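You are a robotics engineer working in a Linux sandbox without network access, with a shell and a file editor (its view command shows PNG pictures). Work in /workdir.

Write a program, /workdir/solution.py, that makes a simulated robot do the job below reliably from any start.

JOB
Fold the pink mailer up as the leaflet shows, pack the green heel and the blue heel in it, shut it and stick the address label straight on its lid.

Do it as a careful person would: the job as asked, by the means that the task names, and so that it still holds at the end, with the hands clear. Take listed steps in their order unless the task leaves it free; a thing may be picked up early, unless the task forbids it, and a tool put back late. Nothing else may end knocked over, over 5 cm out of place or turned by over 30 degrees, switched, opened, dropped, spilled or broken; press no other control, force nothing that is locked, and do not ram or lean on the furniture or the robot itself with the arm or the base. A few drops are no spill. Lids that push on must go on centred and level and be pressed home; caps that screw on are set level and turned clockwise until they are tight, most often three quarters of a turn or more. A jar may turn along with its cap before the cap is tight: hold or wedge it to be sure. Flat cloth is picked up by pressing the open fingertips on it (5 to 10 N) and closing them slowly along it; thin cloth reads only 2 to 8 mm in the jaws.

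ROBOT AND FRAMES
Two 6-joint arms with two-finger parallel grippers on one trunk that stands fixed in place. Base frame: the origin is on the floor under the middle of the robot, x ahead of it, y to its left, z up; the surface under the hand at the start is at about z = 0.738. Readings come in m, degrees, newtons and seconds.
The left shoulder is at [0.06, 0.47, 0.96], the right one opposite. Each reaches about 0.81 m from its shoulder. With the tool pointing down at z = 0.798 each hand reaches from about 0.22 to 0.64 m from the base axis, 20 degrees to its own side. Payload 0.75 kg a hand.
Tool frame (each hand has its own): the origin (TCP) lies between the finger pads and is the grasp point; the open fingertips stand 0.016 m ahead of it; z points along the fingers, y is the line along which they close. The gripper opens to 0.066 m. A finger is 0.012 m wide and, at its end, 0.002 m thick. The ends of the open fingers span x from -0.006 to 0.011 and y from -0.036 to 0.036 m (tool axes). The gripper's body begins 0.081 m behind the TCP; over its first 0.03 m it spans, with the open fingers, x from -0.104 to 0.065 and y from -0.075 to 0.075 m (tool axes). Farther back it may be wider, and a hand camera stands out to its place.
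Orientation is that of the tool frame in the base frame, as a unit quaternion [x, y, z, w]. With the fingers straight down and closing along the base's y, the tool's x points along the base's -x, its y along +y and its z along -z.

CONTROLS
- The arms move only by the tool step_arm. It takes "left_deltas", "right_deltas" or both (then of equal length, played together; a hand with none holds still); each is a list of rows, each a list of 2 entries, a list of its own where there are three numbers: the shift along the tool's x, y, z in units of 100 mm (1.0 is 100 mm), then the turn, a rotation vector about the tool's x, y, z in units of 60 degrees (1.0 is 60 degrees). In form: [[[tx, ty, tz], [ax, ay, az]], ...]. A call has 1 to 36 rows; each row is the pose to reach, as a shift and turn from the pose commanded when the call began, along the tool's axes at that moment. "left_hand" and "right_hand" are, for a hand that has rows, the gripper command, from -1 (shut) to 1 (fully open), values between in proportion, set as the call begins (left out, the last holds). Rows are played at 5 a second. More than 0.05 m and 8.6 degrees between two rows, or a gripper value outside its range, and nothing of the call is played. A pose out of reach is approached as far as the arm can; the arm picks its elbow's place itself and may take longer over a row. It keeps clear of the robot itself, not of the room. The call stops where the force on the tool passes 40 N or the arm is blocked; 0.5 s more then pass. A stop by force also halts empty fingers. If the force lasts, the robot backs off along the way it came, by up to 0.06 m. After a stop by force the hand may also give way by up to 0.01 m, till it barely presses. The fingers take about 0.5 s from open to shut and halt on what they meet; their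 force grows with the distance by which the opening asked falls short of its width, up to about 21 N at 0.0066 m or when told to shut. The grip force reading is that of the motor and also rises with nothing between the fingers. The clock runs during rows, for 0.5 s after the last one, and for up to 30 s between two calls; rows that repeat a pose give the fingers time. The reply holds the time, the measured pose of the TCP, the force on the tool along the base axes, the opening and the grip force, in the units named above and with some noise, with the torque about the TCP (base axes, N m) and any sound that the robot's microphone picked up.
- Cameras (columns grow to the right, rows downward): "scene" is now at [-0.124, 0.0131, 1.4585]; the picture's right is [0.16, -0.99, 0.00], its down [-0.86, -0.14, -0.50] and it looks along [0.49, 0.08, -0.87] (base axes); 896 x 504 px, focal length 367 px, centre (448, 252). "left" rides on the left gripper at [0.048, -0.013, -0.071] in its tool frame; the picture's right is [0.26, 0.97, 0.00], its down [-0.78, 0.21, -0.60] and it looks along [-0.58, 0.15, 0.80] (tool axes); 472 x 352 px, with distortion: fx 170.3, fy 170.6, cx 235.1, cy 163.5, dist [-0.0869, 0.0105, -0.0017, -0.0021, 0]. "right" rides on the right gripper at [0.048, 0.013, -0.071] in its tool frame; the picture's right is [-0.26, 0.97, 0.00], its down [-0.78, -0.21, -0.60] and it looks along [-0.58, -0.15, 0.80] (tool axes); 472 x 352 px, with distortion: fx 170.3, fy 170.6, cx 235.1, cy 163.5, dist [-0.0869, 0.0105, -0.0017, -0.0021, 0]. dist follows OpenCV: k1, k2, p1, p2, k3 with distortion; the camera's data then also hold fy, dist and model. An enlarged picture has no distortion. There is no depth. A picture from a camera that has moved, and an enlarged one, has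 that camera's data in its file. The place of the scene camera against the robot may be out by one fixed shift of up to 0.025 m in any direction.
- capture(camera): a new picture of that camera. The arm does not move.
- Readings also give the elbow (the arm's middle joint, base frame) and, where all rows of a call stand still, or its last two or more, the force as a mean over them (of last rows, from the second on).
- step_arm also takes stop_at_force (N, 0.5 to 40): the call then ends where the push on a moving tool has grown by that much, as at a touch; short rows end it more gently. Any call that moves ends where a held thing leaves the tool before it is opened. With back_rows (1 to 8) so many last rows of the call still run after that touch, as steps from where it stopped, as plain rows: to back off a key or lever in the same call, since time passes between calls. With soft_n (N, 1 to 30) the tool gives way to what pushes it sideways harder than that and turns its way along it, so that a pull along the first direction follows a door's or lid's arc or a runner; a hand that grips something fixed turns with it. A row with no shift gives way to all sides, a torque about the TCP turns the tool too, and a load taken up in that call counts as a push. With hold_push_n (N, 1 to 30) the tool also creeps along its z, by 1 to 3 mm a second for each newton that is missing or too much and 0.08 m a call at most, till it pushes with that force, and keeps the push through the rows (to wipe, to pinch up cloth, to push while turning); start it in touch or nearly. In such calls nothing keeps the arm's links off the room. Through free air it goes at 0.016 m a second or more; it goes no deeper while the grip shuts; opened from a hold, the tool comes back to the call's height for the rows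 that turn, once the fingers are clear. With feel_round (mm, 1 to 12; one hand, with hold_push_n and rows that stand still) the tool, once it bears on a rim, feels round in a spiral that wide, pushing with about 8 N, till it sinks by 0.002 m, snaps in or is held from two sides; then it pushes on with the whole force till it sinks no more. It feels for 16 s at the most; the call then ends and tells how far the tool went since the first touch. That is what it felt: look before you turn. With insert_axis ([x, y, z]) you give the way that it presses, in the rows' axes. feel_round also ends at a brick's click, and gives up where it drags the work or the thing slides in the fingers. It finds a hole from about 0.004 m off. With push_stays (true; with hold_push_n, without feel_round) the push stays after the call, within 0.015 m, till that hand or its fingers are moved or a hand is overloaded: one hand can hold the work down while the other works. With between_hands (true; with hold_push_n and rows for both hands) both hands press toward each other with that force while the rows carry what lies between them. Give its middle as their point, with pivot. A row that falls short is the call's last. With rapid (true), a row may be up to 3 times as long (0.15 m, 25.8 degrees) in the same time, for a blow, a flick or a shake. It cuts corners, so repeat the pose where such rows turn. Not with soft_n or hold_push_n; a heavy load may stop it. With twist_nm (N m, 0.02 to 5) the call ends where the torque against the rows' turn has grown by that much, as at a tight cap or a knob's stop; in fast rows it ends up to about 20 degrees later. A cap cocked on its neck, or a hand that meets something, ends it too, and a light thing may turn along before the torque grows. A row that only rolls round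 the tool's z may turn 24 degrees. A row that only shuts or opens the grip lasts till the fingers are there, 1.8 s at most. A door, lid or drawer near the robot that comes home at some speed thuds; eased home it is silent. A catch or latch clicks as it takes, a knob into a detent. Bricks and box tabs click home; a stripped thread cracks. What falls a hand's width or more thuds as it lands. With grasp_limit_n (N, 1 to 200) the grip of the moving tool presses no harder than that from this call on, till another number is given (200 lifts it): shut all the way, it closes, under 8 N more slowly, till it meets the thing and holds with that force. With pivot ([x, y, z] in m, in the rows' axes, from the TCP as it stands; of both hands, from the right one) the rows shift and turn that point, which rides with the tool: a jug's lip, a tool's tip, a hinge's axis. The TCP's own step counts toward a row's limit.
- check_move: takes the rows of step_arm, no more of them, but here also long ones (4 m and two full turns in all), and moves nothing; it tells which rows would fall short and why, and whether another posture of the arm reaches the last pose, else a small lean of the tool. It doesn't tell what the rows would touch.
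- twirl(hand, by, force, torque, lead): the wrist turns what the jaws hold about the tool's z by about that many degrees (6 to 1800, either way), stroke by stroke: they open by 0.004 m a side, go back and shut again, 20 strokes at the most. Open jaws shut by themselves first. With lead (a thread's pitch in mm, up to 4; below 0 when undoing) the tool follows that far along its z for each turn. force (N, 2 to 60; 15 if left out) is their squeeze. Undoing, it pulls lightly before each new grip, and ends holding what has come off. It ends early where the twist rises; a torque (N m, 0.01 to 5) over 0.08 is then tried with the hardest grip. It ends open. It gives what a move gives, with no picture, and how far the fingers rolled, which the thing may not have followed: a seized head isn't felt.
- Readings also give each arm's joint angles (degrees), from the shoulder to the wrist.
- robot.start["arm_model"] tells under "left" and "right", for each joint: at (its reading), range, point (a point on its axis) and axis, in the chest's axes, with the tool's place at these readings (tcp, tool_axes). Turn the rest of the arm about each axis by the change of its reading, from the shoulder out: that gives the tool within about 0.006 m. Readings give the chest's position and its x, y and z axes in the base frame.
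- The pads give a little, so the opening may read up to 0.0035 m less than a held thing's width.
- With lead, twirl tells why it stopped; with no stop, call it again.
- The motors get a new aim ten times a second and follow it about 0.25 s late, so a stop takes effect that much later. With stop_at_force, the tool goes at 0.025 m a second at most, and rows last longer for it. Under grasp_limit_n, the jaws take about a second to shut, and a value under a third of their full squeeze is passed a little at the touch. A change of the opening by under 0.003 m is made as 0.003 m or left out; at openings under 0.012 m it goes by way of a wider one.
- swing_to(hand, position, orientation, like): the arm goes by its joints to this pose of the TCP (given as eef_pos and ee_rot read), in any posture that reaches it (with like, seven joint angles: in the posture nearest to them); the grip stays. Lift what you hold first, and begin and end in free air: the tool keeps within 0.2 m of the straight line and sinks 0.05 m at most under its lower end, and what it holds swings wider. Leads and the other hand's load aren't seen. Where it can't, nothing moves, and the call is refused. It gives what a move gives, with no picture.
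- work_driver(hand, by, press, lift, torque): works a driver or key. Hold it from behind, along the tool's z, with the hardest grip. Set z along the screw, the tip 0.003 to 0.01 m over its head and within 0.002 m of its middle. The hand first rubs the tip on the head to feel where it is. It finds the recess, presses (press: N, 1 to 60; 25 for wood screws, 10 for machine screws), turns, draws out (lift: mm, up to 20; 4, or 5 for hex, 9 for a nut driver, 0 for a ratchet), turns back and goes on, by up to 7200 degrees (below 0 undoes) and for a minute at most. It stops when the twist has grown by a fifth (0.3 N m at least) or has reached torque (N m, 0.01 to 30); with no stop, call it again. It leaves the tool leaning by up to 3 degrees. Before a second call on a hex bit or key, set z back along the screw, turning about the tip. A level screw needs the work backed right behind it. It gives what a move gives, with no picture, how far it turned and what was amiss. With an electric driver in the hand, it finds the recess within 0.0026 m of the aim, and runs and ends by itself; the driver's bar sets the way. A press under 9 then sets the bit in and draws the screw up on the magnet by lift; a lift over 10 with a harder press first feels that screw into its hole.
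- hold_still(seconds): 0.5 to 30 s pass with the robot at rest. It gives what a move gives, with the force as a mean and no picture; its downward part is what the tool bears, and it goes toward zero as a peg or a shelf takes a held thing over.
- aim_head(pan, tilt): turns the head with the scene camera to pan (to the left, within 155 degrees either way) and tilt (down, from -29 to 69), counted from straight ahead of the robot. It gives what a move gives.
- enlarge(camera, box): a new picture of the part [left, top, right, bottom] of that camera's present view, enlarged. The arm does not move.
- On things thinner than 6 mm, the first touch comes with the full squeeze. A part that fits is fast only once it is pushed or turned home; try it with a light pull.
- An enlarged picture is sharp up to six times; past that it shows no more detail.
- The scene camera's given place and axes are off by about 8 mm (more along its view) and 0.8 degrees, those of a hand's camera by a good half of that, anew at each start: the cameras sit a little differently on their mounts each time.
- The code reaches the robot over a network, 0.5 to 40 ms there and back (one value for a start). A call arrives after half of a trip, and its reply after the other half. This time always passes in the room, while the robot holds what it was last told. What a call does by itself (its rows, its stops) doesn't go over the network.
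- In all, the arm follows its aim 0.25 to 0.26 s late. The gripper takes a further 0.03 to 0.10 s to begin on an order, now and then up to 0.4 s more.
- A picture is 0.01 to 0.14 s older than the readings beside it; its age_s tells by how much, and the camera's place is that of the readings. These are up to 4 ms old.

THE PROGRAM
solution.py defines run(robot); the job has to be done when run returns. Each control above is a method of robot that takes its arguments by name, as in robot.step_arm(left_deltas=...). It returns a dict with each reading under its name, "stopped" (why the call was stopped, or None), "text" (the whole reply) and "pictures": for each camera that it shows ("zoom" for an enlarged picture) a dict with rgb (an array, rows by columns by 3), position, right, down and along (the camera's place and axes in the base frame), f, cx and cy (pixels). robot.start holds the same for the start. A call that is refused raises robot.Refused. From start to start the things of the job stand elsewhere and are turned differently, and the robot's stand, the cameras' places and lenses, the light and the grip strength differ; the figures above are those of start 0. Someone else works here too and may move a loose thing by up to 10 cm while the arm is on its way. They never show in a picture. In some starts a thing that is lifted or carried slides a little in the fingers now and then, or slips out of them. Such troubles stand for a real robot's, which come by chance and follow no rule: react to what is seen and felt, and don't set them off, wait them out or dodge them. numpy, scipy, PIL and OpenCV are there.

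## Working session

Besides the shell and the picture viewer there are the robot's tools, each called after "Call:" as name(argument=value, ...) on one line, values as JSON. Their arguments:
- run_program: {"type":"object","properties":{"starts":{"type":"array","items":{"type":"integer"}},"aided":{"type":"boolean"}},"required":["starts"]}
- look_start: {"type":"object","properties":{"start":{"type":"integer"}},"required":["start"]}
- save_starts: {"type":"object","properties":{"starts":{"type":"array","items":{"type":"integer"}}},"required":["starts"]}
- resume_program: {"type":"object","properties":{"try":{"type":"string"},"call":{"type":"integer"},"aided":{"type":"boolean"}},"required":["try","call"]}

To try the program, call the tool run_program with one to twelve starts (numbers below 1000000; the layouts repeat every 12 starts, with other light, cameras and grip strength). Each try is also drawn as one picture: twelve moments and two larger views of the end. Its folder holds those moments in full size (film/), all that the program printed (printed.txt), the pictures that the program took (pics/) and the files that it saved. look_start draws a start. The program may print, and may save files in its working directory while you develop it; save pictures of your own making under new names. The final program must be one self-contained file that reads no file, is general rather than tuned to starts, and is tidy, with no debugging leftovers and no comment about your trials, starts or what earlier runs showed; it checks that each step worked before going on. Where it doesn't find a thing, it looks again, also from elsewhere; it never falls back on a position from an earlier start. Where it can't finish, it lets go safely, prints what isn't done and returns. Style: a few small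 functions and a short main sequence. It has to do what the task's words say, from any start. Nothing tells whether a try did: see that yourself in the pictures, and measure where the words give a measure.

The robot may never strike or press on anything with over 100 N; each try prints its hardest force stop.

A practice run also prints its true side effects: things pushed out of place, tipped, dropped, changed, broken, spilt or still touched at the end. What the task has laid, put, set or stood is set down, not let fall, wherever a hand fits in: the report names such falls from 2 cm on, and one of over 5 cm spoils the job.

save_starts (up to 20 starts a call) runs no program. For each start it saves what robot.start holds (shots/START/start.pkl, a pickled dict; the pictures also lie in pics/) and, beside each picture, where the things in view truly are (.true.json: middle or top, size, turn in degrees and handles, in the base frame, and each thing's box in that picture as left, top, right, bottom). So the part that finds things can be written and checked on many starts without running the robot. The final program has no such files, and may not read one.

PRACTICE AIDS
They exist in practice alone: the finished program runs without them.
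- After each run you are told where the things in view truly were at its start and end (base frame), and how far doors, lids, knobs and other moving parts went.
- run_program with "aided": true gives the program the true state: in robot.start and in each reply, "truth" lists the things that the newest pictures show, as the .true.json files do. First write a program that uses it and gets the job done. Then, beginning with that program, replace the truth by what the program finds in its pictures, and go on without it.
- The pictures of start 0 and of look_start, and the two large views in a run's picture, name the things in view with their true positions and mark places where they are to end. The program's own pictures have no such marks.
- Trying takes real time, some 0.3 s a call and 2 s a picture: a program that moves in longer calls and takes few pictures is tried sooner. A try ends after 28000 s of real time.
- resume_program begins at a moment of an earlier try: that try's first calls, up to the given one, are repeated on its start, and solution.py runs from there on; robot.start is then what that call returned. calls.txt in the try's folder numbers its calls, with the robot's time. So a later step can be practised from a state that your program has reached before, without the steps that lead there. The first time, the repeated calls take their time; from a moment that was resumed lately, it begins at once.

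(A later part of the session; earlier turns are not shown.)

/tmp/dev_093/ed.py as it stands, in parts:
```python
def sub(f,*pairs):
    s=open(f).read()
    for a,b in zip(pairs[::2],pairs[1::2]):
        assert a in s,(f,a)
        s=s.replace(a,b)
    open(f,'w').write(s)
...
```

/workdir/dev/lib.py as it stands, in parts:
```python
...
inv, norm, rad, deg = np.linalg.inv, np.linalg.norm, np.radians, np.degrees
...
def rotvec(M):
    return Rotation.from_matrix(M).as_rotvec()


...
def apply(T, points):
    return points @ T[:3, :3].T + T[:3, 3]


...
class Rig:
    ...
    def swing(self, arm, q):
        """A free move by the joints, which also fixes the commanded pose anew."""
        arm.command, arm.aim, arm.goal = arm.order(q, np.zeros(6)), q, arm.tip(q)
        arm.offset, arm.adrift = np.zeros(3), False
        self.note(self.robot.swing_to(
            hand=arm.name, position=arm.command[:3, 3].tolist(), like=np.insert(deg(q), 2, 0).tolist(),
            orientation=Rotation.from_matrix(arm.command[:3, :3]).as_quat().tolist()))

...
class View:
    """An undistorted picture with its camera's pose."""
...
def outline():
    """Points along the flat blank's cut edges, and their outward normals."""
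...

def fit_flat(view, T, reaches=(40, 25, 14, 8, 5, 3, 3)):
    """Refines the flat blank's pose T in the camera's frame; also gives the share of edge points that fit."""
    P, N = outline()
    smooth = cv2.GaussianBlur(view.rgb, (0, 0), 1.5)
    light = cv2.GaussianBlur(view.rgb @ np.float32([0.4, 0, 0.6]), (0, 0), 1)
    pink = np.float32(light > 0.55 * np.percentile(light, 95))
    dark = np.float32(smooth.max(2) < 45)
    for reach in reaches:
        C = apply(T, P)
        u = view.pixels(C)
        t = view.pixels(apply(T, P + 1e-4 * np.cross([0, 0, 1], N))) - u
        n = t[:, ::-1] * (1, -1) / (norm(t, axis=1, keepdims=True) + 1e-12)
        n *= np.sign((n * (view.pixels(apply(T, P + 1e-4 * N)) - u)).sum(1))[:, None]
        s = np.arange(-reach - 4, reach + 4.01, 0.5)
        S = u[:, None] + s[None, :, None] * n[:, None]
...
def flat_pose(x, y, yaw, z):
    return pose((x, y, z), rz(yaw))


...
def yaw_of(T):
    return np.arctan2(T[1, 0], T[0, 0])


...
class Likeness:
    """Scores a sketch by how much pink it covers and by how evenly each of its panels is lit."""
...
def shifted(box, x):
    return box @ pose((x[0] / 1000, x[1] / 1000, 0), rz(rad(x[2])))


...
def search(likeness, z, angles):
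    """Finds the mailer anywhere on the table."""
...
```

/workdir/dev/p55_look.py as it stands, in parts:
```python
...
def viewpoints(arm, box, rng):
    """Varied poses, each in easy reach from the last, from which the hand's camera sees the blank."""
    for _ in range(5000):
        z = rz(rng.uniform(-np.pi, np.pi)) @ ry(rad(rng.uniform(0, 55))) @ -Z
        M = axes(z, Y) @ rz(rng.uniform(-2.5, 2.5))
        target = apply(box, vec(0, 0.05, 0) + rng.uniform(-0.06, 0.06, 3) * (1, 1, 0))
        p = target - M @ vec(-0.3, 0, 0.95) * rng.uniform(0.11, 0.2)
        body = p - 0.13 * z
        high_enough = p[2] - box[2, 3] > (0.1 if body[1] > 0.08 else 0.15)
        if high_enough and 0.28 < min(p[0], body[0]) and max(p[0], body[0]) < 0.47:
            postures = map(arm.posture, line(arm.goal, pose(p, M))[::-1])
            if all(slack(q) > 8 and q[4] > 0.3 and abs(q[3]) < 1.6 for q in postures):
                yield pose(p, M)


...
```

```bash
cd /workdir/dev; cat p5_moves.py
```

```text
# ---------------------------------------------------------------- moves on the mailer

OPEN = 66


def sd(a):
    return np.sin(rad(a))


def cd(a):
    return np.cos(rad(a))


def up(T, mm):
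    return pose((0, 0, mm / 1000)) @ T


def hand(frame, p, lean, close, finger=0, width=OPEN):
    """A tip pose in mm of the frame. The hand leans by (x, y) degrees; finger = +-1 puts that finger's tip at p."""
    M = turn(np.cross(Z, rad(vec(*lean[:2], 0)))) @ axes(-Z, close)
    return frame @ pose((vec(*p) - finger * width / 2 * M[:, 1]) / 1000, M)


def rest_pose(arm):
    return hand(np.eye(4), (300, -400 * arm.side, 1000), (0, 0), arm.side * X)


def aside(rig, arm, T):
    """T moved up and out to where the hand can turn clear of the mailer."""
    (x, y, z), (x0, y0, z0) = T[:3, 3], rig.box[:3, 3]
    return pose((np.clip(x, 0.27, max(x0 + 0.06, 0.3)), y0 - arm.side * max(arm.side * (y0 - y), 0.2),
                 np.clip(z, z0 + 0.15, 1)), T[:3, :3])


def come(rig, arm, T, width=None):
    """Turns the hand, beside the mailer, the way that T has it."""
    rig.go(arm, aside(rig, arm, arm.goal), rest=0, spare=90)
    rig.travel(arm, aside(rig, arm, T), None if width is None else width / 1000)


def leave(rig, arm):
    """Lets go, draws the fingers back and takes the hand aside."""
    free = up(arm.goal, 10 * (arm.goal[2, 2] < -0.7))
    arm.push, arm.offset = np.zeros(3), np.zeros(3)
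    if norm(aside(rig, arm, arm.goal) - arm.goal) > 0.02:
        if arm.squeeze > 3 and arm.width > 0.0005:
            rig.grip(arm, arm.width + 0.016)
        back = free @ pose((0, 0, -0.04))
        high = up(back, max(0, 110 - 1000 * (back - rig.box)[2, 3]))
        rig.go(arm, arm.goal, free, blend(free, back, 0.25), back, high, aside(rig, arm, high), spare=90)


def bear(rig, arm, force):
    """Adjusts the downward push of a hand that stands on the card."""
    for _ in range(4):
        if abs(arm.force[2] - force) > 3:
            arm.push[2] -= 0.7 * (force - arm.force[2])
            rig.play({arm: [arm.goal]}, rest=2)


def land(rig, arm, T):
    """Sets a fingertip lightly on the table."""
    rig.go(arm, up(T, 6))
    rig.settle(arm)
    for force in (3, 5, 7, 9):
        arm.push = -force * Z
        rig.go(arm, T, step=0.002, rest=2)
        if rig.miss(arm)[2] < 0.0013 or arm.force[2] > 13:
            break
    rig.mark(f'landed{force}', arm)
    arm.offset[2] -= (force - 3 - 0.5 * max(arm.force[2] - 11, 0)) * GIVE @ jacobian(arm.side, arm.q)[2] ** 2
    arm.push = -3 * Z


def press(rig, arm, T, force, width=OPEN, high=100):
    """Sets the fingertips down at T and presses with this force."""
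    come(rig, arm, T, width)
    rig.go(arm, up(T, high), up(T, 6))
    rig.settle(arm)
    arm.push = vec(0, 0, -0.6 * force)
    rig.go(arm, T, step=0.002, rest=2)
    bear(rig, arm, force)


def hold(rig, arm, x, y, lean, force, width=OPEN):
    """Holds the card down with both fingertips."""
    press(rig, arm, hand(rig.box, (x, y, 3.5 + 4.8 * sd(lean)), (arm.side * lean, 0), arm.side * Y), force, width)


def lift_off(rig, arm, mm=100):
    arm.push = np.zeros(3)
    rig.go(arm, arm.goal, up(arm.goal, 10), up(arm.goal, mm))


def drag(rig, target, spot):
    """Drags the mailer under the left fingertips, a short way at a time, till the spot is where the target has it."""
    arm, T, force = rig.left, hand(rig.box, spot, (0, 0), rig.box[1, :3]), 15
    way = (target - rig.box)[:3] @ vec(*spot, 1000) / 1000
    press(rig, arm, T, force, high=70)
    arm.push[:2] = 0.45 * force * unit(way[:2])
    for leg in line(T, pose(way) @ T):
        rig.go(arm, leg, step=0.008, rest=0)
        rig.mark('leg', arm)
        bear(rig, arm, force)
    rig.box = pose(way) @ rig.box


def swivel(rig, angle):
    """Turns the flat blank by pushing on a side edge of its tuck flap."""
    arm, side, pivot = rig.left, np.sign(angle), pose((0, -0.06, 0))

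    def at(share, gap=0):
        box = rig.box @ pivot @ pose(M=rz(share * angle)) @ inv(pivot)
        spot = apply(box, vec(side * (78 + gap), 238, 0) / 1000)
        return hand(pose(spot), (0, 0, 0), (-8, 14) if side > 0 else (0, -3), -X)
    come(rig, arm, at(0, 7), 0)
    rig.go(arm, up(at(0, 7), 60), rest=0)
    land(rig, arm, at(0, 7))
    arm.push = vec(0, 3 * side, -4)
    for share in np.linspace(0, 1, int(abs(angle) / rad(10)) + 2)[1:]:
        rig.go(arm, at(share), step=0.008)
        rig.mark('swivel', arm)
    rig.box = rig.box @ pivot @ pose(M=rz(angle)) @ inv(pivot)


def place_blank(rig, target):
    """Takes the flat blank one move nearer to the target."""
    angle = yaw_of(inv(rig.box) @ target)
    roomy = pose((0, -0.1 * min(angle, 0), 0)) @ target
    if abs(angle) > rad(3) and norm((roomy - rig.box) @ vec(0, 0.07, 0, 1)) < 0.025:
        swivel(rig, angle)
    else:
        drag(rig, roomy, (0, 70, 3.5))


def prise(rig, arm, hinge, out, length, close, angle, force):
    """Lifts a flat flap by the friction of one fingertip that the gripper presses against its edge."""
    finger, holder, way = np.sign(close @ out), rig.other(arm), rig.box[:3, :3] @ out

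    def at(a, gap, z=0):
        return hand(rig.box, hinge + (length * cd(a) + gap) * out + (length * sd(a) + z) * Z, 6 * out, close, finger)
    come(rig, arm, at(0, 4), OPEN)
    rig.go(arm, at(0, 10, 90), at(0, 10, 20), rest=0)
    land(rig, arm, at(0, 5))
    arm.push, holder.push[:2] = -2 * Z - 1.4 * force * way, 1.4 * force * way[:2]
    rig.play({arm: [at(0, 1.5)], holder: [holder.goal]})
    rig.grip(arm, 0, force=force)
    rig.mark('edge', *rig.arms)
    reached = 0
    for a in range(6, angle + 12, 6):
        arm.push = -1.4 * force * (way * cd(a) + Z * sd(a))
        rig.go(arm, at(a, 1.5), step=0.002, rest=0)
        rig.mark(f'arc{a}', arm)
        if arm.width < 0.003 or arm.squeeze < 0.5:
            break
        reached = deg(np.arcsin(min(rig.fingertip(arm, finger)[2] / length, 1)))
        if reached > angle:
            break
    arm.push, holder.push[:2] = np.zeros(3), 0
    rig.play({arm: line(arm.goal, at(0, 6, length * sd(reached) + 5), 0.006), holder: [holder.goal]},
             {arm: OPEN / 1000})


def behind(hinge, out, length, a):
    """Where a fingertip stands to push a flap from behind at angle a."""
    if a < 90:
        depth = np.interp(a, (40, 90), (20, 10))
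        outward = (length + 1.5) * cd(a) + 1.5 * sd(a) - 0.3 * depth * cd(a)
        return hinge + outward * out + max(length * sd(a) - depth, 5) * Z
    return hinge + ((length - 10) * cd(a) + 1.5 * sd(a)) * out + ((length - 10) * sd(a) + 1.5 - 1.5 * cd(a)) * Z


def pinch(rig, arm, least=0.5):
    """Shuts the fingers, and checks that they hold at least so many millimetres."""
    rig.grip(arm, 0)
    rig.mark('pinch', arm)
    if arm.width < least / 1000:
        raise Failed(f'the {arm.name} fingers came up empty')


def grip_tuck(rig):
    """Slips a finger under the lifted tuck flap, stands the flap up and pinches it."""
    arm, hinge = rig.left, vec(50, 220, 0)
    path = [hinge + (0, 60, 40), hinge + (0, 60, 3.5), hinge + (0, 49, 3.5)]
    path += [behind(hinge, Y, 54, a) for a in range(18, 80, 10)]
    path = [hand(rig.box, p, (0, 12), -Y, -1) for p in path]
    come(rig, arm, path[0], OPEN)
    rig.go(arm, up(path[0], 30))
    rig.go(arm, *path[:2], step=0.008)
    rig.settle(arm, 0.0015)
    rig.go(arm, *path[2:], step=0.008)
    rig.go(arm, hand(rig.box, hinge + (0, 32 * cd(78), 32 * sd(78)), (0, 12), -Y), grip=0, step=0.011)
    pinch(rig, arm)


def tuck_pose(rig, floor, back, tuck):
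    """The pinch on the tuck flap at these angles of the floor (about its front crease), the back wall and the flap."""
    places = folded({FRONT: floor, BACK: back, TUCK: tuck})
    p = apply(inv(places[FRONT]), apply(places[TUCK], vec(50, 252, 1.5)) + places[BACK][:3, 1])
    return hand(rig.box, p, (0, 90 - floor - back - tuck), rz(rad(-0.7 * max(back - 105, 0))) @ -Y)


def carry_tuck(rig, stages):
    rig.go(rig.left, *[tuck_pose(rig, *stage) for stage in stages], step=0.012)
    rig.mark('carry', rig.left)


def press_crease(rig, arm, T, wall, angle):
    """Presses the front (-1) or back (1) wall down to this angle, from which it springs back to upright."""
    force, short = 19, 9
    while short > 0 and force < 70 and norm(arm.force) < 34:
        force += min(5, 1 + short)
        arm.push = rig.box[:3, :3] @ vec(0, -0.3 * wall, -0.8) * force
        rig.go(arm, T, step=0.003)
        _, y, z = rig.fingertip(arm, 1)
        short = angle - deg(np.arctan2(z - 1.5, wall * y - 54))
    rig.mark(f'pressed{force:.0f} {angle - short:.1f}', arm)
    arm.push = np.zeros(3)


def behind_lid(rig, a, length=None):
    """Where the shut fingers stand to push the lid and the back wall over to angle a."""
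    p = behind(vec(0, 54, 0), Y, length or np.interp(a, (95, 125), (166, 100)), a) + np.interp(a, (90, 120), (6, 0)) * Y
    return hand(rig.box, p, (0, np.interp(a, (80, 110), (0, 20))), -Y)


def flatten_back(rig):
    """Pushes the back wall over, far beyond upright."""
    arm, at = rig.left, partial(behind_lid, rig)
    first = int(min(rig.angles[BACK] - 9, 70))
    round_the_wing = [pose(rig.box[:3, :3] @ vec(*p) / 1000) @ at(first) for p in ((-180, 30, 70), (-30, 30, 25))]
    come(rig, arm, round_the_wing[0], 0)
    rig.go(arm, *round_the_wing)
    rig.go(arm, *map(at, (*range(first, 111, 10), 125)), at(130, 60), step=0.015)
    press_crease(rig, arm, at(154, 60), 1, 151)
    rig.go(arm, at(130, 60), *map(at, range(125, 69, -10)), pose(-0.19 * rig.box[:3, 0]) @ up(at(66), 20))


def right_back(rig, arm):
    """Stands the back wall upright by a push on the lid's wing."""
    def at(a, x=104):
        return hand(rig.box, (arm.side * x, 64 + 135 * cd(a), 135 * sd(a)), (arm.side * 32, 0), X)
    come(rig, arm, at(56, 165), 0)
    rig.go(arm, at(56, 165))
    rig.go(arm, *map(at, (56, 70, 94, 70)), at(70, 165), step=0.015, spare=22)


def flatten_front(rig):
    """Slips a finger under the front wall and pushes it over, far beyond upright."""
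    arm, hinge = rig.left, vec(45, -54, 0)

    def at(a, y=0, z=0):
        return hand(rig.box, behind(hinge, -Y, 60, a) + (0, y, z), (-12, np.interp(a + y, (0, 30), (0, -11))), -Y, 1)
    come(rig, arm, at(10, -11, 90), OPEN)
    rig.go(arm, at(10, -11, 90), at(10, -11, 30))
    rig.settle(arm, 0.0015)
    rig.go(arm, at(10, -11, 2), *map(at, range(15, 131, 10)), step=0.008)
    rig.mark('front up', arm)
    press_crease(rig, arm, at(151), -1, 151)
    rig.go(arm, *map(at, range(130, 69, -20)), at(70, 0, 40))


# Along a back ear's swing: its angle, the hand's lean outward and backward, its twist, the fingertip's height and gap.
BACK_EAR_WAY = np.transpose([(-30, 33, 0, 8, 29, 3), (-10, 35, 1, 10, 20, 3), (10, 36, 3, 9, 17, 4),
                             (30, 38, 3, 8, 16, 5), (60, 38, -8, -6, 19, 7), (90, 38, -16, -10, 23, 7),
                             (120, 36, -24, -12, 28, 7), (150, 33, -28, -12, 32, 6), (175, 33, -29, -12, 33, 4)])


def back_ear_pose(frame, side, e):
    out, back, twist, z, gap = (np.interp(e, BACK_EAR_WAY[0], row) for row in BACK_EAR_WAY[1:])
    p = (side * (85 + 38 * cd(max(e, -10)) + gap * sd(e)), 54 - 38 * sd(e) + gap * cd(e), z)
    return hand(frame, p, (side * out, back), rz(rad(side * twist)) @ -Y, -1, 56)


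def fold_back_ear(rig, arm):
    """Swings an ear right round, so that it springs back to square."""
    def at(e):
        return back_ear_pose(rig.box, arm.side, e)
    first = pose(rig.box[:3, 1] * (0.049 * sd(max(16, -rig.angles['back ear', arm.side])) - 0.008)) @ at(-30)
    outside = pose(rig.box[:3, 0] * arm.side * 0.025) @ up(first, 45)
    come(rig, arm, outside, 56)
    rig.go(arm, outside, first)
    for angles in ((-10, 5, 20, 35), (50, 65, 80, 95), (110, 125, 140), (155, 175)):
        rig.go(arm, *map(at, angles), step=0.006)
        rig.mark(f'ear{angles[-1]}', arm)
    rig.go(arm, *map(at, range(160, 69, -15)), pose(rig.box[:3, 0] * arm.side * 0.06) @ up(at(70), 90))


def fold_front_ear(rig, arm):
    """Pushes an ear round with the front finger, then squeezes it against the front wall with the rear one."""
    def at(x, y, z, finger=0, width=0, lean=28, twist=-10):
        return hand(rig.box, (arm.side * x, y, z), (arm.side * lean, -3), rz(rad(arm.side * twist)) @ -Y, finger, width)
    come(rig, arm, at(145, -92, 85, 1, 44), 44)
    rig.go(arm, at(145, -92, 85, 1, 44), at(122, -88, 16, 1, 44))
    rig.go(arm, *[at(*p, 1, 44) for p in ((124, -54, 17), (117, -32, 17), (104, -22, 20), (91, -32, 24))], step=0.006)
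    rig.mark('ear a', arm)
    rig.grip(arm, 0, 2)
    rig.go(arm, at(93, -32, 27, twist=12), step=0.008)
    rig.grip(arm, 0.046, 2)
    rig.mark('opened', arm)
    rig.go(arm, at(91, -22, 28, -1, 46, 22, 10), at(55, -22, 33, -1, 46, 16, 0), step=0.008)
    rig.mark('ear b', arm)
    rig.go(arm, at(52, -52, 33, lean=16, twist=0), grip=0, step=0.004, rest=3)
    rig.mark('ear c', arm)


def let_go(rig, arm):
    rig.go(arm, pose(rig.box[:3, 1] * 0.01) @ arm.goal, grip=0.06)
    rig.go(arm, up(arm.goal, 60), step=0.015)


def carry_tray(rig, arm, *places):
    """Moves the pinched tray through places."""
    arm.push = np.zeros(3)
    rig.go(arm, *[B @ inv(rig.box) @ arm.goal for B in places], step=0.012)
    rig.box = places[-1]


def set_down(rig, arm, place):
    carry_tray(rig, arm, up(place, 8))
    arm.push = -14 * Z
    rig.go(arm, up(arm.goal, -8), step=0.003, rest=2)
    rig.box = place


def start_side(rig, arm, place):
    """Lifts the tray, slips a finger under its side flap and bends that up."""
    out, hinge, holder = arm.side * X, vec(arm.side * 88.3, -15, 0), rig.other(arm)

    def at(p):
        return hand(place, p, 20 * out, rz(rad(-15 * arm.side)) @ X, arm.side)
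    carry_tray(rig, holder, up(rig.box, 15), up(place, 35) @ pose(M=ry(rad(-6 * arm.side))))
    rig.mark('lifted', holder)
    rig.travel(arm, at(hinge + 140 * out + 130 * Z), grip=OPEN / 1000)
    rig.go(arm, at(hinge + 140 * out + 25 * Z), at(hinge + 118 * out + 25 * Z), step=0.015)
    rig.mark('under', arm)
    set_down(rig, holder, place)
    rig.mark('down', *rig.arms)
    rig.go(arm, *[at(behind(hinge, out, 126, a)) for a in range(20, 101, 10)], step=0.012)
    rig.mark('side up', *rig.arms)
    rig.go(arm, *[at(behind(hinge, out, 126, a) + z * Z) for a, z in ((70, 0), (50, 0), (50, 50))])


def fold_side(rig, arm):
    """Stands a side wall up, rolls its inner wall over the ears, and rocks it down till its tabs click."""
    out, hinge = arm.side * X, vec(arm.side * 88.3, -15, 0)

    def raising(a, z=0):
        return hand(rig.box, behind(hinge, out, 126, a) + z * Z, 26 * out, rz(rad(-25 * arm.side * cd(a))) @ X)

    def rolling(x, z, lean, width=48):
        return hand(rig.box, (arm.side * x, -15, z), lean * out, X, -arm.side, width)
    come(rig, arm, raising(22, 90), 0)
    rig.go(arm, raising(22, 90), raising(22, 28), *[raising(a, -5) for a in range(50, 91, 10)], step=0.012)
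    rig.mark('side up', arm)
    rig.go(arm, rolling(94, 104, 24), rolling(91, 87, 24), grip=0.048, step=0.012)
    arm.push = -4 * Z
    for way in ([(77, 85, 26), (67, 77, 26)], [(62, 65, 24), (62, 53, 20)],
                [(59, 41, 16), (56, 28, 12)], [(60, 13, -5)]):
        rig.go(arm, *[rolling(*p) for p in way], step=0.006)
        rig.mark('roll', arm)
    arm.push = np.zeros(3)
    rig.go(arm, rolling(80, 15, -5, 10), grip=0, rest=4)
    rig.mark('squeezed', arm)
    x = arm.side * rig.fingertip(arm)[0] - 5
    clicks = rig.clicks
    arm.push = -8 * Z
    for _ in range(5):
        rig.go(arm, rolling(x, 14, -11, 10), grip=0, rest=3)
        rig.mark('rocked', arm)
        if rig.clicks > clicks:
            break
        rig.grip(arm, 0, force=5)
        rig.go(arm, rolling(x, 14, 5, 10))
        rig.grip(arm, 0)
    arm.push = np.zeros(3)
    rig.go(arm, rolling(x, 14, 0, 10))


def seat_side(rig, arm):
    """Presses a side wall's top down flat."""
    x = rig.fingertip(arm)[0]

    def at(inward, y, z, twist):
        return hand(rig.box, (x - arm.side * inward, y, z), (0, 0), rz(rad(-arm.side * twist)) @ X)
    rig.go(arm, at(0, -15, 74, 0), grip=0.03, step=0.015)
    for inward in (3, 5, 7):
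        rig.go(arm, at(inward, -30, 71, 40), grip=0, rest=2)
        rig.settle(arm)
        arm.push = -24 * Z
        rig.go(arm, at(inward, -30, 64, 40), step=0.003, rest=3)
        rig.mark('seat', arm)
        on_inner_edge = arm.side * (x - rig.fingertip(arm)[0]) > 1.5
        lift_off(rig, arm, 14)
        if on_inner_edge:
            break


def on_panel(rig, name, angles):
    """The frame in which a panel keeps the coordinates it has in the flat blank."""
    T = folded(angles)[name]
    return rig.box @ pose(T[:3, 3] / 1000, T[:3, :3])


def wing_pose(rig, side, lid, wing, back=0, lean=15):
    """The pinch on a lid's wing at these angles of the lid and the wing, drawn back by so many millimetres."""
    frame = on_panel(rig, ('wing', side), {BACK: 88, LID: lid, ('wing', side): wing})
    ahead = np.interp(lid, (10, 54), (20, 13))
    M = ry(rad(0.02 * side * wing)) @ axes(vec(-side * sd(ahead), -cd(ahead), sd(lean) * sd(wing)), side * Z)
    return frame @ pose((vec(side * 109, 183, 1.5) - back * M[:, 2] * (1, 1, 0)) / 1000, M)


def tuck_wings(rig):
    """Bends both wings in and carries the lid down by them till they are well inside the box."""
    def both(*stages, grip=None, rest=1):
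        rig.play({arm: [wing_pose(rig, arm.side, *stage) for stage in stages] for arm in rig.arms},
                 grip and dict.fromkeys(rig.arms, grip), rest)

    def lean(inward, down):
        for arm in rig.arms:
            arm.push = -inward * arm.side * rig.box[:3, 0] - down * Z
    lid = max(rig.angles.get(LID, 0), 0)
    inside = lid > 33
    wing = 88 if inside else np.clip(rig.angles.get(('wing', 1), 0), 0, 52)
    for arm in rig.arms:
        come(rig, arm, wing_pose(rig, arm.side, lid, wing, 50), 40)
        rig.go(arm, wing_pose(rig, arm.side, lid, wing, 50))
    both(*[(lid, wing, back) for back in (35, 20, 10, 0)])
    both((lid, wing), grip=1e-9, rest=3)
    rig.mark('wings', *rig.arms)
    if min(arm.width for arm in rig.arms) < 0.0005:
        raise Failed('the fingers missed a wing')
    if not inside:
        lean(0, 0.3 * lid)
        both(*np.linspace((lid, wing), (0, 50), 11)[1:], rest=0)
        lean(4, 0.3 * lid)
        both(*[(0, a) for a in range(53, 99, 5)])
        rig.mark('bent', *rig.arms)
    if (rig.miss(rig.right) - rig.miss(rig.left)) @ rig.box[:3, 0] > 0.014:
        raise Failed('the wings do not bend in')
    lean(4, 5)
    both(*[(a, 98) for a in (*range(3, 19, 3), *range(22, 55, 4)) if a > lid * inside])
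    rig.mark('lid', *rig.arms)
    hand_over_lid(rig)


def hand_over_lid(rig):
    """The right hand takes the lid over from above and creases it, so that it stays half shut."""
    left, right = rig.arms

    def release(arm, lean):
        arm.push = np.zeros(3)
        rig.play({arm: [wing_pose(rig, arm.side, 50, 88, back, lean) for back in (0, 0, 0, 10, 25, 40, 55)]},
                 {arm: 0.022})
        rig.mark('out', *rig.arms)
        rig.go(arm, pose(arm.side * 0.03 * rig.box[:3, 0]) @ up(arm.goal, 30), step=0.015)
        rig.mark('left', *rig.arms)

    def on_lid(lid, z=0):
        length = 126 if rig.angles[TUCK] < 40 else 97
        return hand(rig.box, (10, 54 - length * sd(lid), 62 + length * cd(lid) + z), (25, 0), Y)
    left.push = -4 * Z
    right.push = np.zeros(3)
    rig.play({left: [wing_pose(rig, -1, 50, 88, 0, lean) for lean in (10, 5, 0)], right: [wing_pose(rig, 1, 50, 88)]})
    rig.mark('straight', *rig.arms)
    release(right, 15)
    come(rig, right, on_lid(49, 55), 0)
    rig.go(right, on_lid(49, 55), on_lid(49, 25))
    rig.go(right, on_lid(49, -7), step=0.008)
    rig.shot('on lid', *rig.arms)
    release(left, 0)
    right.push = -6 * Z
    rig.go(right, on_lid(62, -30), step=0.006)
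    rig.mark('pressed', right)
    right.push = np.zeros(3)
    rig.go(right, on_lid(49, 10), step=0.012)
    rig.go(right, on_lid(49, 60))
    rig.go(right, aside(rig, right, right.goal))


def bend_tuck(rig, lid, tuck):
    """Pushes the tuck flap's edge toward the lid's hinge with the side of the shut fingers."""
    arm = rig.right

    def at(lid, tuck, gap=0):
        p = apply(folded({BACK: 90, LID: lid, TUCK: tuck})[TUCK], vec(6, 274, 0))
        T = hand(rig.box, p, (25, np.interp(tuck, (30, 110), (12, -10))), Y)
        return T @ pose(vec(0, -8.5 - 0.9 * gap, 15 - 0.4 * gap) / 1000)
    come(rig, arm, at(lid, tuck, 35), 0)
    rig.go(arm, at(lid, tuck, 35), at(lid, tuck, 10))
    arm.push = rig.box[:3, :3] @ vec(0, 4, -2)
    rig.go(arm, at(lid, tuck), at(lid, tuck + 20), at(48, 60), at(48, 80), at(47, 100), at(45, 124), step=0.007)
    rig.mark('tuck', *rig.arms)
    arm.push = np.zeros(3)
    rig.go(arm, at(47, 100), at(47, 70), at(47, 60, 25), step=0.01)
    rig.go(arm, up(arm.goal, 50))


def tuck_in(rig):
    """Rolls the tuck flap under with the front finger while the rear one brings the lid down."""
    arm = rig.right

    def at(y, z, lean):
        return hand(rig.box, (6, y + rig.fingertip(rig.left)[1] - 58.3, z), (25, lean), Y, -1, 50)
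    rig.go(arm, at(-62, 165, 0), grip=0.05)
    arm.push = rig.box[:3, :3] @ vec(0, 3, -2)
    rig.go(arm, at(-63, 126, -4), at(-54, 106, -8), at(-35, 99, -12), step=0.008)
    rig.mark('rolled', *rig.arms)
    rig.go(arm, at(-35, 99, -12))
    rig.settle(arm, 0.003)
    rig.mark('settled', *rig.arms)
    arm.push[2] = -5
    rig.go(arm, at(-37, 82, -12), at(-46, 70, -12), step=0.005)
    rig.mark('close', *rig.arms)
    arm.push[:2] = 0
    rig.go(arm, at(-58, 67, -5), step=0.004)
    rig.mark('deep', *rig.arms)
    arm.push, arm.offset = np.zeros(3), np.zeros(3)
    rig.go(arm, at(-62, 80, -5), at(-62, 100, -5), at(-58, 135, 0), step=0.012)


def shut_lid(rig):
    """The left hand backs the box while the right one tucks the flap in and presses the lid home."""
    left, right = rig.arms
    sight_lid(rig)
    stop = [hand(rig.box, (0, y, z), (-35, 24), -Y) for y, z in ((79, 125), (79, 45), (59, 45))]
    come(rig, left, stop[0], 0)
    rig.go(left, *stop)
    bend_tuck(rig, rig.angles[LID], rig.angles[TUCK])
    tuck_in(rig)
    rig.mark('free', right)
    rig.go(right, hand(rig.box, (6, -30, 125), (25, 0), Y), grip=0)
    rig.go(right, up(right.goal, -45), step=0.008)
    right.push = -16 * Z
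    rig.go(right, up(right.goal, -15), step=0.004, rest=3)
    rig.mark('shut', right)
    lift_off(rig, right)
    rig.go(left, *stop[::-1], aside(rig, left, stop[0]))
```

View /tmp/v74.png

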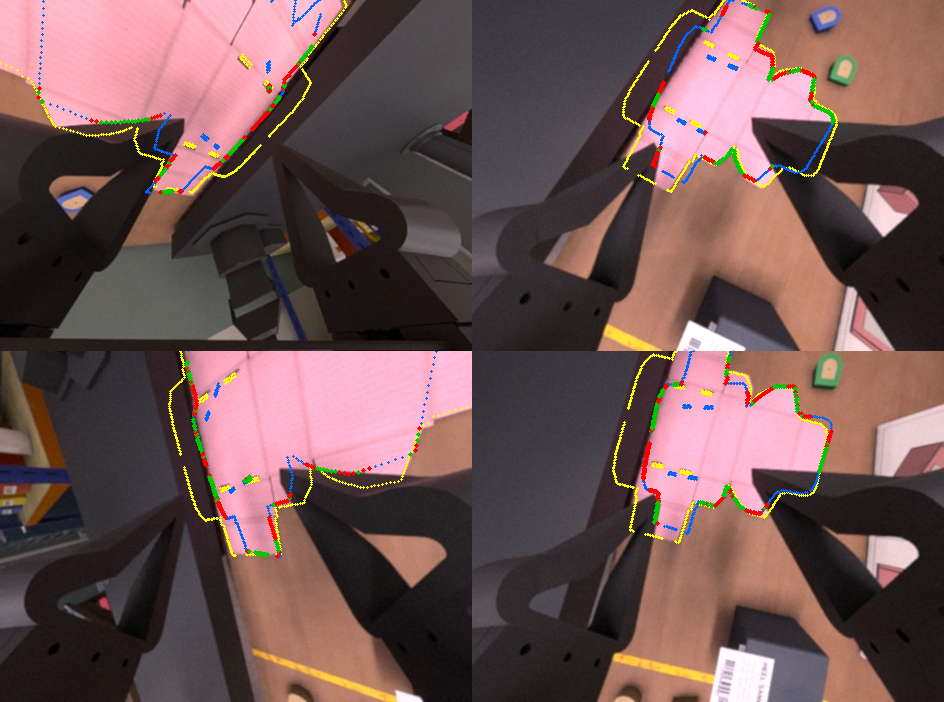

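```bash
cd /workdir; ls runs | tail -40; ls runs/112_start74 runs/112_start74/pics | head -40; nproc; cat runs/112_start74/printed.txt | head
```

```text
109_start50
109_start51
109_start52
109_start53
110_start53
111_start60
111_start61
111_start62
111_start63
111_start64
111_start65
111_start66
111_start67
111_start68
111_start69
111_start70
111_start71
112_start72
112_start73
112_start74
112_start75
112_start76
112_start77
112_start78
112_start79
112_start80
112_start81
112_start82
112_start83
113_start72
114_start72
115_start72
116_start72
117_start72
118_start72
119_start72
120_start72
121_start72
122_start72
123_start72
runs/112_start74:
calls.txt
film
film.png
pics
printed.txt
solution.py

runs/112_start74/pics:
000_left.json
000_left.png
000_right.json
000_right.png
000_scene.json
000_scene.png
005_scene.json
005_scene.png
006_zoom.json
006_zoom.png
007_zoom.json
007_zoom.png
009_zoom.json
009_zoom.png
012_zoom.json
012_zoom.png
014_zoom.json
014_zoom.png
017_zoom.json
017_zoom.png
020_zoom.json
020_zoom.png
022_zoom.json
022_zoom.png
025_zoom.json
025_zoom.png
028_zoom.json
028_zoom.png
031_zoom.json
031_zoom.png
033_zoom.json
2
Trouble: the right camera does not find the blank
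```

```bash
cd /workdir/dev; cat > /tmp/t4.py <<'EOF'
import sys; sys.path.insert(0,'/workdir/dev')
import lib, json, glob, inspect
from lib import *
print=lib._print
src=inspect.getsource(fit_flat)
exec(src.replace("def fit_flat","def fit_new").replace("smooth.max(2) < 45","smooth.max(2) < 0.3 * np.percentile(light, 95)"))
def load(f):
    d=json.load(open(f[:-3]+'json')); d['rgb']=cv2.imread(f)[...,::-1]; return d
for run in sys.argv[1:]:
    fs=sorted(glob.glob(f'/workdir/runs/{run}/pics/*_zoom.png'))
    box=search(Likeness(View(load(fs[0]))),0.738,{})
    res={0:[],1:[]}; guess={0:box,1:box}; tab=[]
    for f in fs[2:]:
        d=load(f)
        if d['position'][2]>1.3: break
        v=View(d)
        for k,fit in enumerate((fit_flat,fit_new)):
            for shift in sorted(product((0, -30, 30), repeat=2), key=norm):
                seen,share=fit(v,inv(v.camera)@shifted(guess[k],(*shift,0)))
                if share>.9:
                    guess[k]=flat_pose(*(v.camera@seen)[:2,3],yaw_of(box),box[2,3]); break
            res[k].append((share,seen))
    both=[(a[1],b[1]) for a,b in zip(res[0],res[1]) if a[0]>.9 and b[0]>.9]
    print(run,len(res[0]),'old',sum(s>.9 for s,_ in res[0]),'new',sum(s>.9 for s,_ in res[1]),'mean %.3f %.3f'%(np.mean([s for s,_ in res[0]]),np.mean([s for s,_ in res[1]])),
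      'maxdiff %.2f mm %.2f deg'%(max(norm((inv(a)@b)[:3,3]) for a,b in both)*1000,max(deg(norm(rotvec((inv(a)@b)[:3,:3]))) for a,b in both)),flush=True)
EOF
export OMP_NUM_THREADS=1 OPENBLAS_NUM_THREADS=1
(python3 /tmp/t4.py $(cd ../runs; ls -d 111_*) > /tmp/a.txt 2>&1 &) ; python3 /tmp/t4.py $(cd ../runs; ls -d 112_*) > /tmp/b.txt 2>&1; sleep 15; cat /tmp/a.txt /tmp/b.txt
```

```text
111_start60 18 old 18 new 18 mean 0.966 0.970 maxdiff 0.07 mm 0.03 deg
111_start61 20 old 18 new 20 mean 0.925 0.948 maxdiff 0.27 mm 0.12 deg
111_start62 33 old 18 new 17 mean 0.765 0.751 maxdiff 0.82 mm 0.22 deg
111_start63 18 old 18 new 18 mean 0.987 0.989 maxdiff 0.06 mm 0.02 deg
111_start64 18 old 18 new 18 mean 0.980 0.980 maxdiff 0.15 mm 0.06 deg
111_start65 18 old 18 new 18 mean 0.988 0.989 maxdiff 0.13 mm 0.06 deg
111_start66 18 old 18 new 18 mean 0.990 0.991 maxdiff 0.08 mm 0.05 deg
111_start67 26 old 18 new 15 mean 0.859 0.811 maxdiff 0.60 mm 0.20 deg
111_start68 18 old 18 new 18 mean 0.981 0.981 maxdiff 0.07 mm 0.04 deg
111_start69 18 old 18 new 18 mean 0.983 0.984 maxdiff 0.09 mm 0.03 deg
111_start70 18 old 18 new 18 mean 0.975 0.975 maxdiff 0.08 mm 0.03 deg
111_start71 18 old 18 new 18 mean 0.981 0.984 maxdiff 0.11 mm 0.03 deg
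112_start72 19 old 18 new 18 mean 0.956 0.945 maxdiff 0.07 mm 0.07 deg
112_start73 19 old 18 new 19 mean 0.932 0.966 maxdiff 0.29 mm 0.10 deg
112_start74 31 old 11 new 14 mean 0.704 0.749 maxdiff 2.71 mm 0.93 deg
112_start75 18 old 18 new 18 mean 0.978 0.984 maxdiff 0.04 mm 0.03 deg
112_start76 18 old 18 new 18 mean 0.985 0.984 maxdiff 0.06 mm 0.03 deg
112_start77 18 old 18 new 18 mean 0.989 0.989 maxdiff 0.04 mm 0.01 deg
112_start78 18 old 18 new 18 mean 0.985 0.992 maxdiff 0.09 mm 0.03 deg
112_start79 24 old 18 new 14 mean 0.882 0.818 maxdiff 0.08 mm 0.02 deg
112_start80 18 old 18 new 18 mean 0.988 0.989 maxdiff 0.04 mm 0.02 deg
112_start81 18 old 18 new 18 mean 0.987 0.985 maxdiff 0.32 mm 0.09 deg
112_start82 18 old 18 new 18 mean 0.978 0.977 maxdiff 0.13 mm 0.04 deg
112_start83 18 old 18 new 18 mean 0.983 0.986 maxdiff 0.10 mm 0.04 deg
```

```bash
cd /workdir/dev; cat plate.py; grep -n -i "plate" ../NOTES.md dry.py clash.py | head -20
```

```text
from kin import *
def ray(p,u,v): return p['along']+p['right']*(u-p['cx'])/p['f']+p['down']*(v-p['cy'])/p['f']
def hit(p,u,v,z): d=ray(p,u,v); return p['position']+d*(z-p['position'][2])/d[2]
p=pickle.load(open('../shots/0/start.pkl','rb'))['pictures']['scene']
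for z in (0.80,0.833): print(z,hit(p,180,238,z),hit(p,690,313,z))
print('leaflet foot',hit(p,361,127,.738),hit(p,510,146,.738), 'table far-left',hit(p,283,98,.738), 'table front',hit(p,890,352,.738))
for s,pts in [(2,[(340,210),(710,338),(890,322)]),(8,[(288,235),(780,380)])]:
    p=pickle.load(open(f'../shots/{s}/start.pkl','rb'))['pictures']['scene']; print(s,[hit(p,*x,.74) for x in pts])
import collections
ims=[]
for run in ['004_start3','004_start16']:
    tr,log,pics=pickle.load(open(f'../runs/{run}/cal.pkl','rb'))
    for h in SIGN:
        m=np.max([r['pictures']['zoom']['rgb'] for hh,r in pics if hh==h],0)
        ims.append(cv2.resize((255*(m[100:260,120:360,::-1]/255)**.6).astype(np.uint8),None,fx=3,fy=3,interpolation=cv2.INTER_CUBIC))
cv2.imwrite('../pics/m.png',np.vstack([np.hstack(ims[:2]),np.hstack(ims[2:])]))
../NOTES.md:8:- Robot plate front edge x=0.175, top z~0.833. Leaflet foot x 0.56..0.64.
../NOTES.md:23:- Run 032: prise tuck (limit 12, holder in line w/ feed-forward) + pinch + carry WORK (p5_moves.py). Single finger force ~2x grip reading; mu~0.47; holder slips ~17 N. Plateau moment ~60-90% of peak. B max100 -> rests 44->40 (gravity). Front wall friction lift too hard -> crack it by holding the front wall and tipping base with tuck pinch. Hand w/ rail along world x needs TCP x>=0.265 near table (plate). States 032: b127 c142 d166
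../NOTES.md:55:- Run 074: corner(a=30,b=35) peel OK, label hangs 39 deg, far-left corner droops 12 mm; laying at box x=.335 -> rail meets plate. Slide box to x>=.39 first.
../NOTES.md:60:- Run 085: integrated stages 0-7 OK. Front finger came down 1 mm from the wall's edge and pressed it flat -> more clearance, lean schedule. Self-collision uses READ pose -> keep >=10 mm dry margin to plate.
dry.py:36:                note(a,'plate',np.hypot(np.maximum(P[:,0]-175,0),np.maximum(P[:,2]-833,0)).min()-15)
```

```bash
cd /workdir/dev; cat > /tmp/t4.py <<'EOF'
import sys; sys.path.insert(0,'/workdir/dev')
import lib, json, glob, inspect
from lib import *
print=lib._print
src=inspect.getsource(fit_flat)
def variant(name,x,dark="45"):
    exec(src.replace("def fit_flat","def "+name).replace("smooth.max(2) < 45","smooth.max(2) < "+dark).replace("    P, N = outline()\n",f"    P, N = outline()\n    c=apply(view.camera@T,P)[:,0]>{x}; P,N=P[c],N[c]\n"),globals())
    return globals()[name]
fits=[fit_flat,variant('f1',0.165),variant('f2',0.185),variant('f3',0.165,"0.3*np.percentile(light,95)"),variant('f4',0.185,"0.3*np.percentile(light,95)")]
def load(f):
    d=json.load(open(f[:-3]+'json')); d['rgb']=cv2.imread(f)[...,::-1]; return d
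for run in sys.argv[1:]:
    fs=sorted(glob.glob(f'/workdir/runs/{run}/pics/*_zoom.png'))
    box=search(Likeness(View(load(fs[0]))),0.738,{})
    res={k:[] for k in range(len(fits))}; guess={k:box for k in res}
    for f in fs[2:]:
        d=load(f)
        if d['position'][2]>1.3: break
        v=View(d)
        for k,fit in enumerate(fits):
            for shift in sorted(product((0, -30, 30), repeat=2), key=norm):
                seen,share=fit(v,inv(v.camera)@shifted(guess[k],(*shift,0)))
                if share>.9:
                    guess[k]=flat_pose(*(v.camera@seen)[:2,3],yaw_of(box),box[2,3]); break
            res[k].append((share,seen))
    print(run,box[:2,3].round(3),len(res[0]),[int(sum(s>.9 for s,_ in res[k])) for k in res],['%.2f'%np.mean([s for s,_ in res[k]]) for k in res],flush=True)
EOF
export OMP_NUM_THREADS=1 OPENBLAS_NUM_THREADS=1
python3 /tmp/t4.py 111_start61 111_start62 111_start67 112_start72 > /tmp/a.txt 2>&1 & python3 /tmp/t4.py 112_start73 112_start74 112_start79 > /tmp/b.txt 2>&1; wait; cat /tmp/a.txt /tmp/b.txt
```

```text
111_start61 [0.3 0.1] 20 [18, 20, 20, 20, 20] ['0.93', '0.97', '0.98', '0.96', '0.98']
111_start62 [0.2 0.2] 33 [18, 31, 31, 31, 31] ['0.76', '0.95', '0.96', '0.93', '0.95']
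111_start67 [0.2 0.1] 26 [18, 24, 24, 24, 24] ['0.86', '0.94', '0.95', '0.94', '0.95']
112_start72 [0.3 0.1] 19 [18, 19, 19, 19, 19] ['0.96', '0.97', '0.98', '0.97', '0.99']
112_start73 [0.3 0.1] 19 [18, 19, 19, 19, 19] ['0.93', '0.97', '0.99', '0.97', '0.99']
112_start74 [0.2 0.2] 31 [11, 28, 28, 26, 26] ['0.70', '0.94', '0.96', '0.92', '0.93']
112_start79 [0.2 0.1] 24 [18, 23, 23, 23, 23] ['0.88', '0.98', '0.98', '0.98', '0.98']
```

```bash
cd /workdir/dev; python3 - <<'EOF'
from ed import *
import inspect, ed
print(inspect.getsource(ed))
EOF
sed -n 395,440p ../runs/112_start81/calls.txt | cut -c1-200
```

```text
def sub(f,*pairs):
    s=open(f).read()
    for a,b in zip(pairs[::2],pairs[1::2]):
        assert a in s,(f,a)
        s=s.replace(a,b)
    open(f,'w').write(s)
def cut(f,a,b,new):
    s=open(f).read(); i=s.index(a); j=s.index(b,i+1) if b else len(s)
    open(f,'w').write(s[:i]+new+s[j:])

395 722.8 s step_arm
396 723.9 s step_arm
397 725.5 s step_arm
398 729.6 s step_arm
399 731.8 s step_arm
400 733.1 s step_arm
401 733.1 s enlarge
402 734.4 s step_arm
403 735.7 s step_arm
404 740.7 s step_arm
405 742.4 s step_arm
406 744.3 s step_arm
407 746.1 s step_arm
408 747.6 s step_arm
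409 748.9 s step_arm
410 750.5 s step_arm
411 752.0 s step_arm
412 753.1 s step_arm
413 754.9 s step_arm
414 757.2 s step_arm
415 758.1 s step_arm
416 759.0 s step_arm
417 760.0 s step_arm
418 760.9 s step_arm
419 762.6 s step_arm
420 763.9 s step_arm
421 765.1 s step_arm
422 766.0 s step_arm
423 766.9 s step_arm
424 767.9 s step_arm
425 768.8 s step_arm
426 770.5 s step_arm
427 771.8 s step_arm
428 774.8 s step_arm
429 775.5 s step_arm
430 778.7 s step_arm
431 778.7 s enlarge
432 779.4 s enlarge
433 779.5 s enlarge
434 780.2 s swing_to
435 783.0 s step_arm
436 784.5 s step_arm
437 784.5 s enlarge
438 785.6 s step_arm
439 787.2 s step_arm
440 788.7 s step_arm
```

```bash
cd /workdir/dev; cat ../runs/112_start81/printed.txt; cat e_peek.py; grep -n -v "step_arm" ../runs/112_start81/calls.txt | sed -n 40,90p | cut -d: -f2 | tr '\n' ';'
```

```text
Trouble: stopped in row 2 (right hand): the force on the tool passed its limit at 40 N (the readings are from after the stop); the commanded pose is now the measured one

@guarded
def run(rig, L, R):
    rig.note(rig.robot.start)
    rig.halt()
    rig.scene(BENCH)
    rig.box = rig.true()
    rig.shot('peek', L, R)
    print('box', rig.box[:3, 3] * 1000, deg(yaw_of(rig.box)))
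    _print(open('log.txt').read())
171 290.9 s enlarge;189 325.3 s enlarge;201 346.1 s enlarge;228 391.2 s enlarge;247 422.8 s enlarge;271 476.8 s enlarge;294 522.0 s enlarge;318 564.5 s enlarge;340 605.8 s enlarge;362 654.3 s enlarge;386 697.0 s enlarge;401 733.1 s enlarge;431 778.7 s enlarge;432 779.4 s enlarge;433 779.5 s enlarge;434 780.2 s swing_to;437 784.5 s enlarge;453 817.3 s enlarge;454 817.6 s enlarge;455 817.6 s enlarge;456 817.7 s enlarge;459 824.4 s enlarge;475 860.3 s enlarge;476 860.6 s enlarge;482 873.2 s swing_to;504 921.2 s enlarge;505 922.0 s enlarge;527 970.5 s enlarge;542 993.8 s enlarge;543 994.1 s enlarge;545 997.8 s enlarge;548 1006.7 s enlarge;558 1020.1 s enlarge;562 1027.0 s enlarge;606 1096.0 s enlarge;607 1096.4 s enlarge;
```

```bash
cd /workdir/dev; python3 - <<'EOF'
from ed import *
sub('p3_see.py',"    P, N = outline()\n","    P, N = outline()\n    beyond_plate = apply(view.camera @ T, P)[:, 0] > 0.18\n    P, N = P[beyond_plate], N[beyond_plate]\n")
sub('p55_look.py',"range(5000)","range(12000)")
EOF
cat > ../solution.py <<'EOF'
def run(robot):
    print(robot.start['text'])
EOF
```

```text
(no output)
```

Call:
resume_program(try="112_start81", call=428)

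```text
start 81: the program ran to its end; ended at 775 s after 0 calls; force stops 0; side effects: sp box right side is still touched; sp box right inner is still touched; picture: runs/124_start81/film.png
truly, at the start (base frame, m): pink mailer middle [0.273, 0.095, 0.748], turned -54.0 degrees; green heel middle [0.329, 0.494, 0.756], turned 84.0 degrees; pink mailer inside top [0.276, 0.098, 0.749], turned -54.0 degrees; blue heel middle [0.386, 0.374, 0.756], turned 122.0 degrees; address label middle [0.488, -0.182, 0.822], turned -100.0 degrees; pink mailer right outer wall middle [0.343, -0.001, 0.748], turned to -0.0 degrees (shut 90.0, open 0.0); pink mailer right wall top middle [0.363, -0.028, 0.748], turned to 0.0 degrees (shut 90.0, open 0.0); pink mailer right inner wall middle [0.382, -0.055, 0.748], turned to 0.0 degrees (shut 90.0, open 0.0); pink mailer right back ear middle [0.404, 0.056, 0.748], turned to 0.0 degrees (shut 90.0, open 0.0); pink mailer right front ear middle [0.27, -0.041, 0.748], turned to -0.0 degrees (shut 90.0, open 0.0); pink mailer back wall middle [0.342, 0.145, 0.748], turned to -0.0 degrees (shut 90.0, open 0.0); pink mailer front wall middle [0.205, 0.046, 0.748], turned to 0.0 degrees (shut 90.0, open 0.0); pink mailer right lid wing middle [0.467, 0.114, 0.748], turned to 0.0 degrees (shut 90.0, open 0.0); pink mailer left lid wing middle [0.35, 0.274, 0.748], turned to 0.0 degrees (shut 90.0, open 0.0); pink mailer lid middle [0.409, 0.194, 0.748], turned to -0.0 degrees (shut 90.0, open 0.0); label feeder middle [0.535, -0.191, 0.784], turned -100.0 degrees
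truly, at the end (base frame, m): pink mailer middle [0.396, 0.085, 0.748], turned -90.0 degrees; green heel middle [0.329, 0.494, 0.756], turned 84.0 degrees; pink mailer inside top [0.4, 0.085, 0.749], turned -90.0 degrees; blue heel middle [0.454, 0.501, 0.756], turned -179.0 degrees; pink mailer right outer wall middle [0.396, -0.004, 0.779], turned to 90.0 degrees (shut 90.0, open 0.0); pink mailer right inner wall middle [0.396, 0.003, 0.779], turned to 90.7 degrees (shut 90.0, open 0.0); pink mailer right wall top middle [0.396, 0.0, 0.809], turned to 89.8 degrees (shut 90.0, open 0.0); pink mailer right back ear middle [0.426, -0.001, 0.777], turned to 89.5 degrees (shut 90.0, open 0.0); pink mailer front wall middle [0.342, 0.085, 0.778], turned to 89.2 degrees (shut 90.0, open 0.0); pink mailer back wall middle [0.451, 0.084, 0.778], turned to 89.1 degrees (shut 90.0, open 0.0); pink mailer right lid wing middle [0.45, -0.015, 0.862], turned to 1.3 degrees (shut 90.0, open 0.0); pink mailer left lid wing middle [0.452, 0.184, 0.862], turned to -0.0 degrees (shut 90.0, open 0.0); pink mailer lid middle [0.451, 0.084, 0.861], turned to 0.6 degrees (shut 90.0, open 0.0); pink mailer left wall top middle [0.397, 0.17, 0.809], turned to 92.8 degrees (shut 90.0, open 0.0); pink mailer left inner wall middle [0.397, 0.166, 0.779], turned to 86.5 degrees (shut 90.0, open 0.0); pink mailer left front ear middle [0.366, 0.17, 0.777], turned to 89.5 degrees (shut 90.0, open 0.0)
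truly, parts that move: pink mailer right outer wall turns from 90 (shut) to 0 (open) degrees: -0 at the start, -0.8 to 90.4 on the way, 90 at the end; pink mailer right wall top turns from 90 (shut) to 0 (open) degrees: 0 at the start, -0.4 to 99.4 on the way, 89.8 at the end; pink mailer right inner wall turns from 90 (shut) to 0 (open) degrees: 0 at the start, 0 to 110.2 on the way, 90.7 at the end; pink mailer right back ear turns from 90 (shut) to 0 (open) degrees: 0 at the start, -42.4 to 159.2 on the way, 89.5 at the end; pink mailer right front ear turns from 90 (shut) to 0 (open) degrees: -0 at the start, -37.5 to 172 on the way, 89.5 at the end; pink mailer back wall turns from 90 (shut) to 0 (open) degrees: -0 at the start, -0 to 152.7 on the way, 89.1 at the end; pink mailer front wall turns from 90 (shut) to 0 (open) degrees: 0 at the start, 0 to 151.7 on the way, 89.2 at the end; pink mailer right lid wing turns from 90 (shut) to 0 (open) degrees: 0 at the start, 0 to 1.4 on the way, 1.3 at the end
clock: 774.8
left_eef_pos: [0.3621, 0.285, 0.9111]
left_ee_rot: [0.935, 0.354, -0.005, -0.007]
left_ft_force: [4.8, -3.2, -1.0]
left_moment: [-0.09, -0.11, -0.01]
left_width: 0.0
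left_grip_force: 13.7
left_joint angles: [31.5, 6.5, 0.0, 111.5, 0.0, 63.1, -107.0]
left_elbow: [0.1389, 0.4209, 1.2512]
right_eef_pos: [0.3731, 0.0008, 0.7712]
right_ee_rot: [1.0, 0.005, 0.007, 0.003]
right_ft_force: [-2.9, -6.7, 13.9]
right_moment: [0.12, -0.14, -0.06]
right_width: 0.0085
right_grip_force: 19.2
right_joint angles: [56.7, 56.7, 0.0, 53.6, -0.9, 69.5, -123.6]
right_elbow: [0.2159, -0.233, 1.0749]
left joints allow a turn about the tool's z of: [60.0, -280.0]
chest position: [-0.0002, 0.0002, 0.9601]
chest axes: [[1.0, 0.0, 0.0002], [0.0, 1.0, 0.0], [-0.0002, 0.0, 1.0]]
head pan, tilt: [10.0, 55.0]
```

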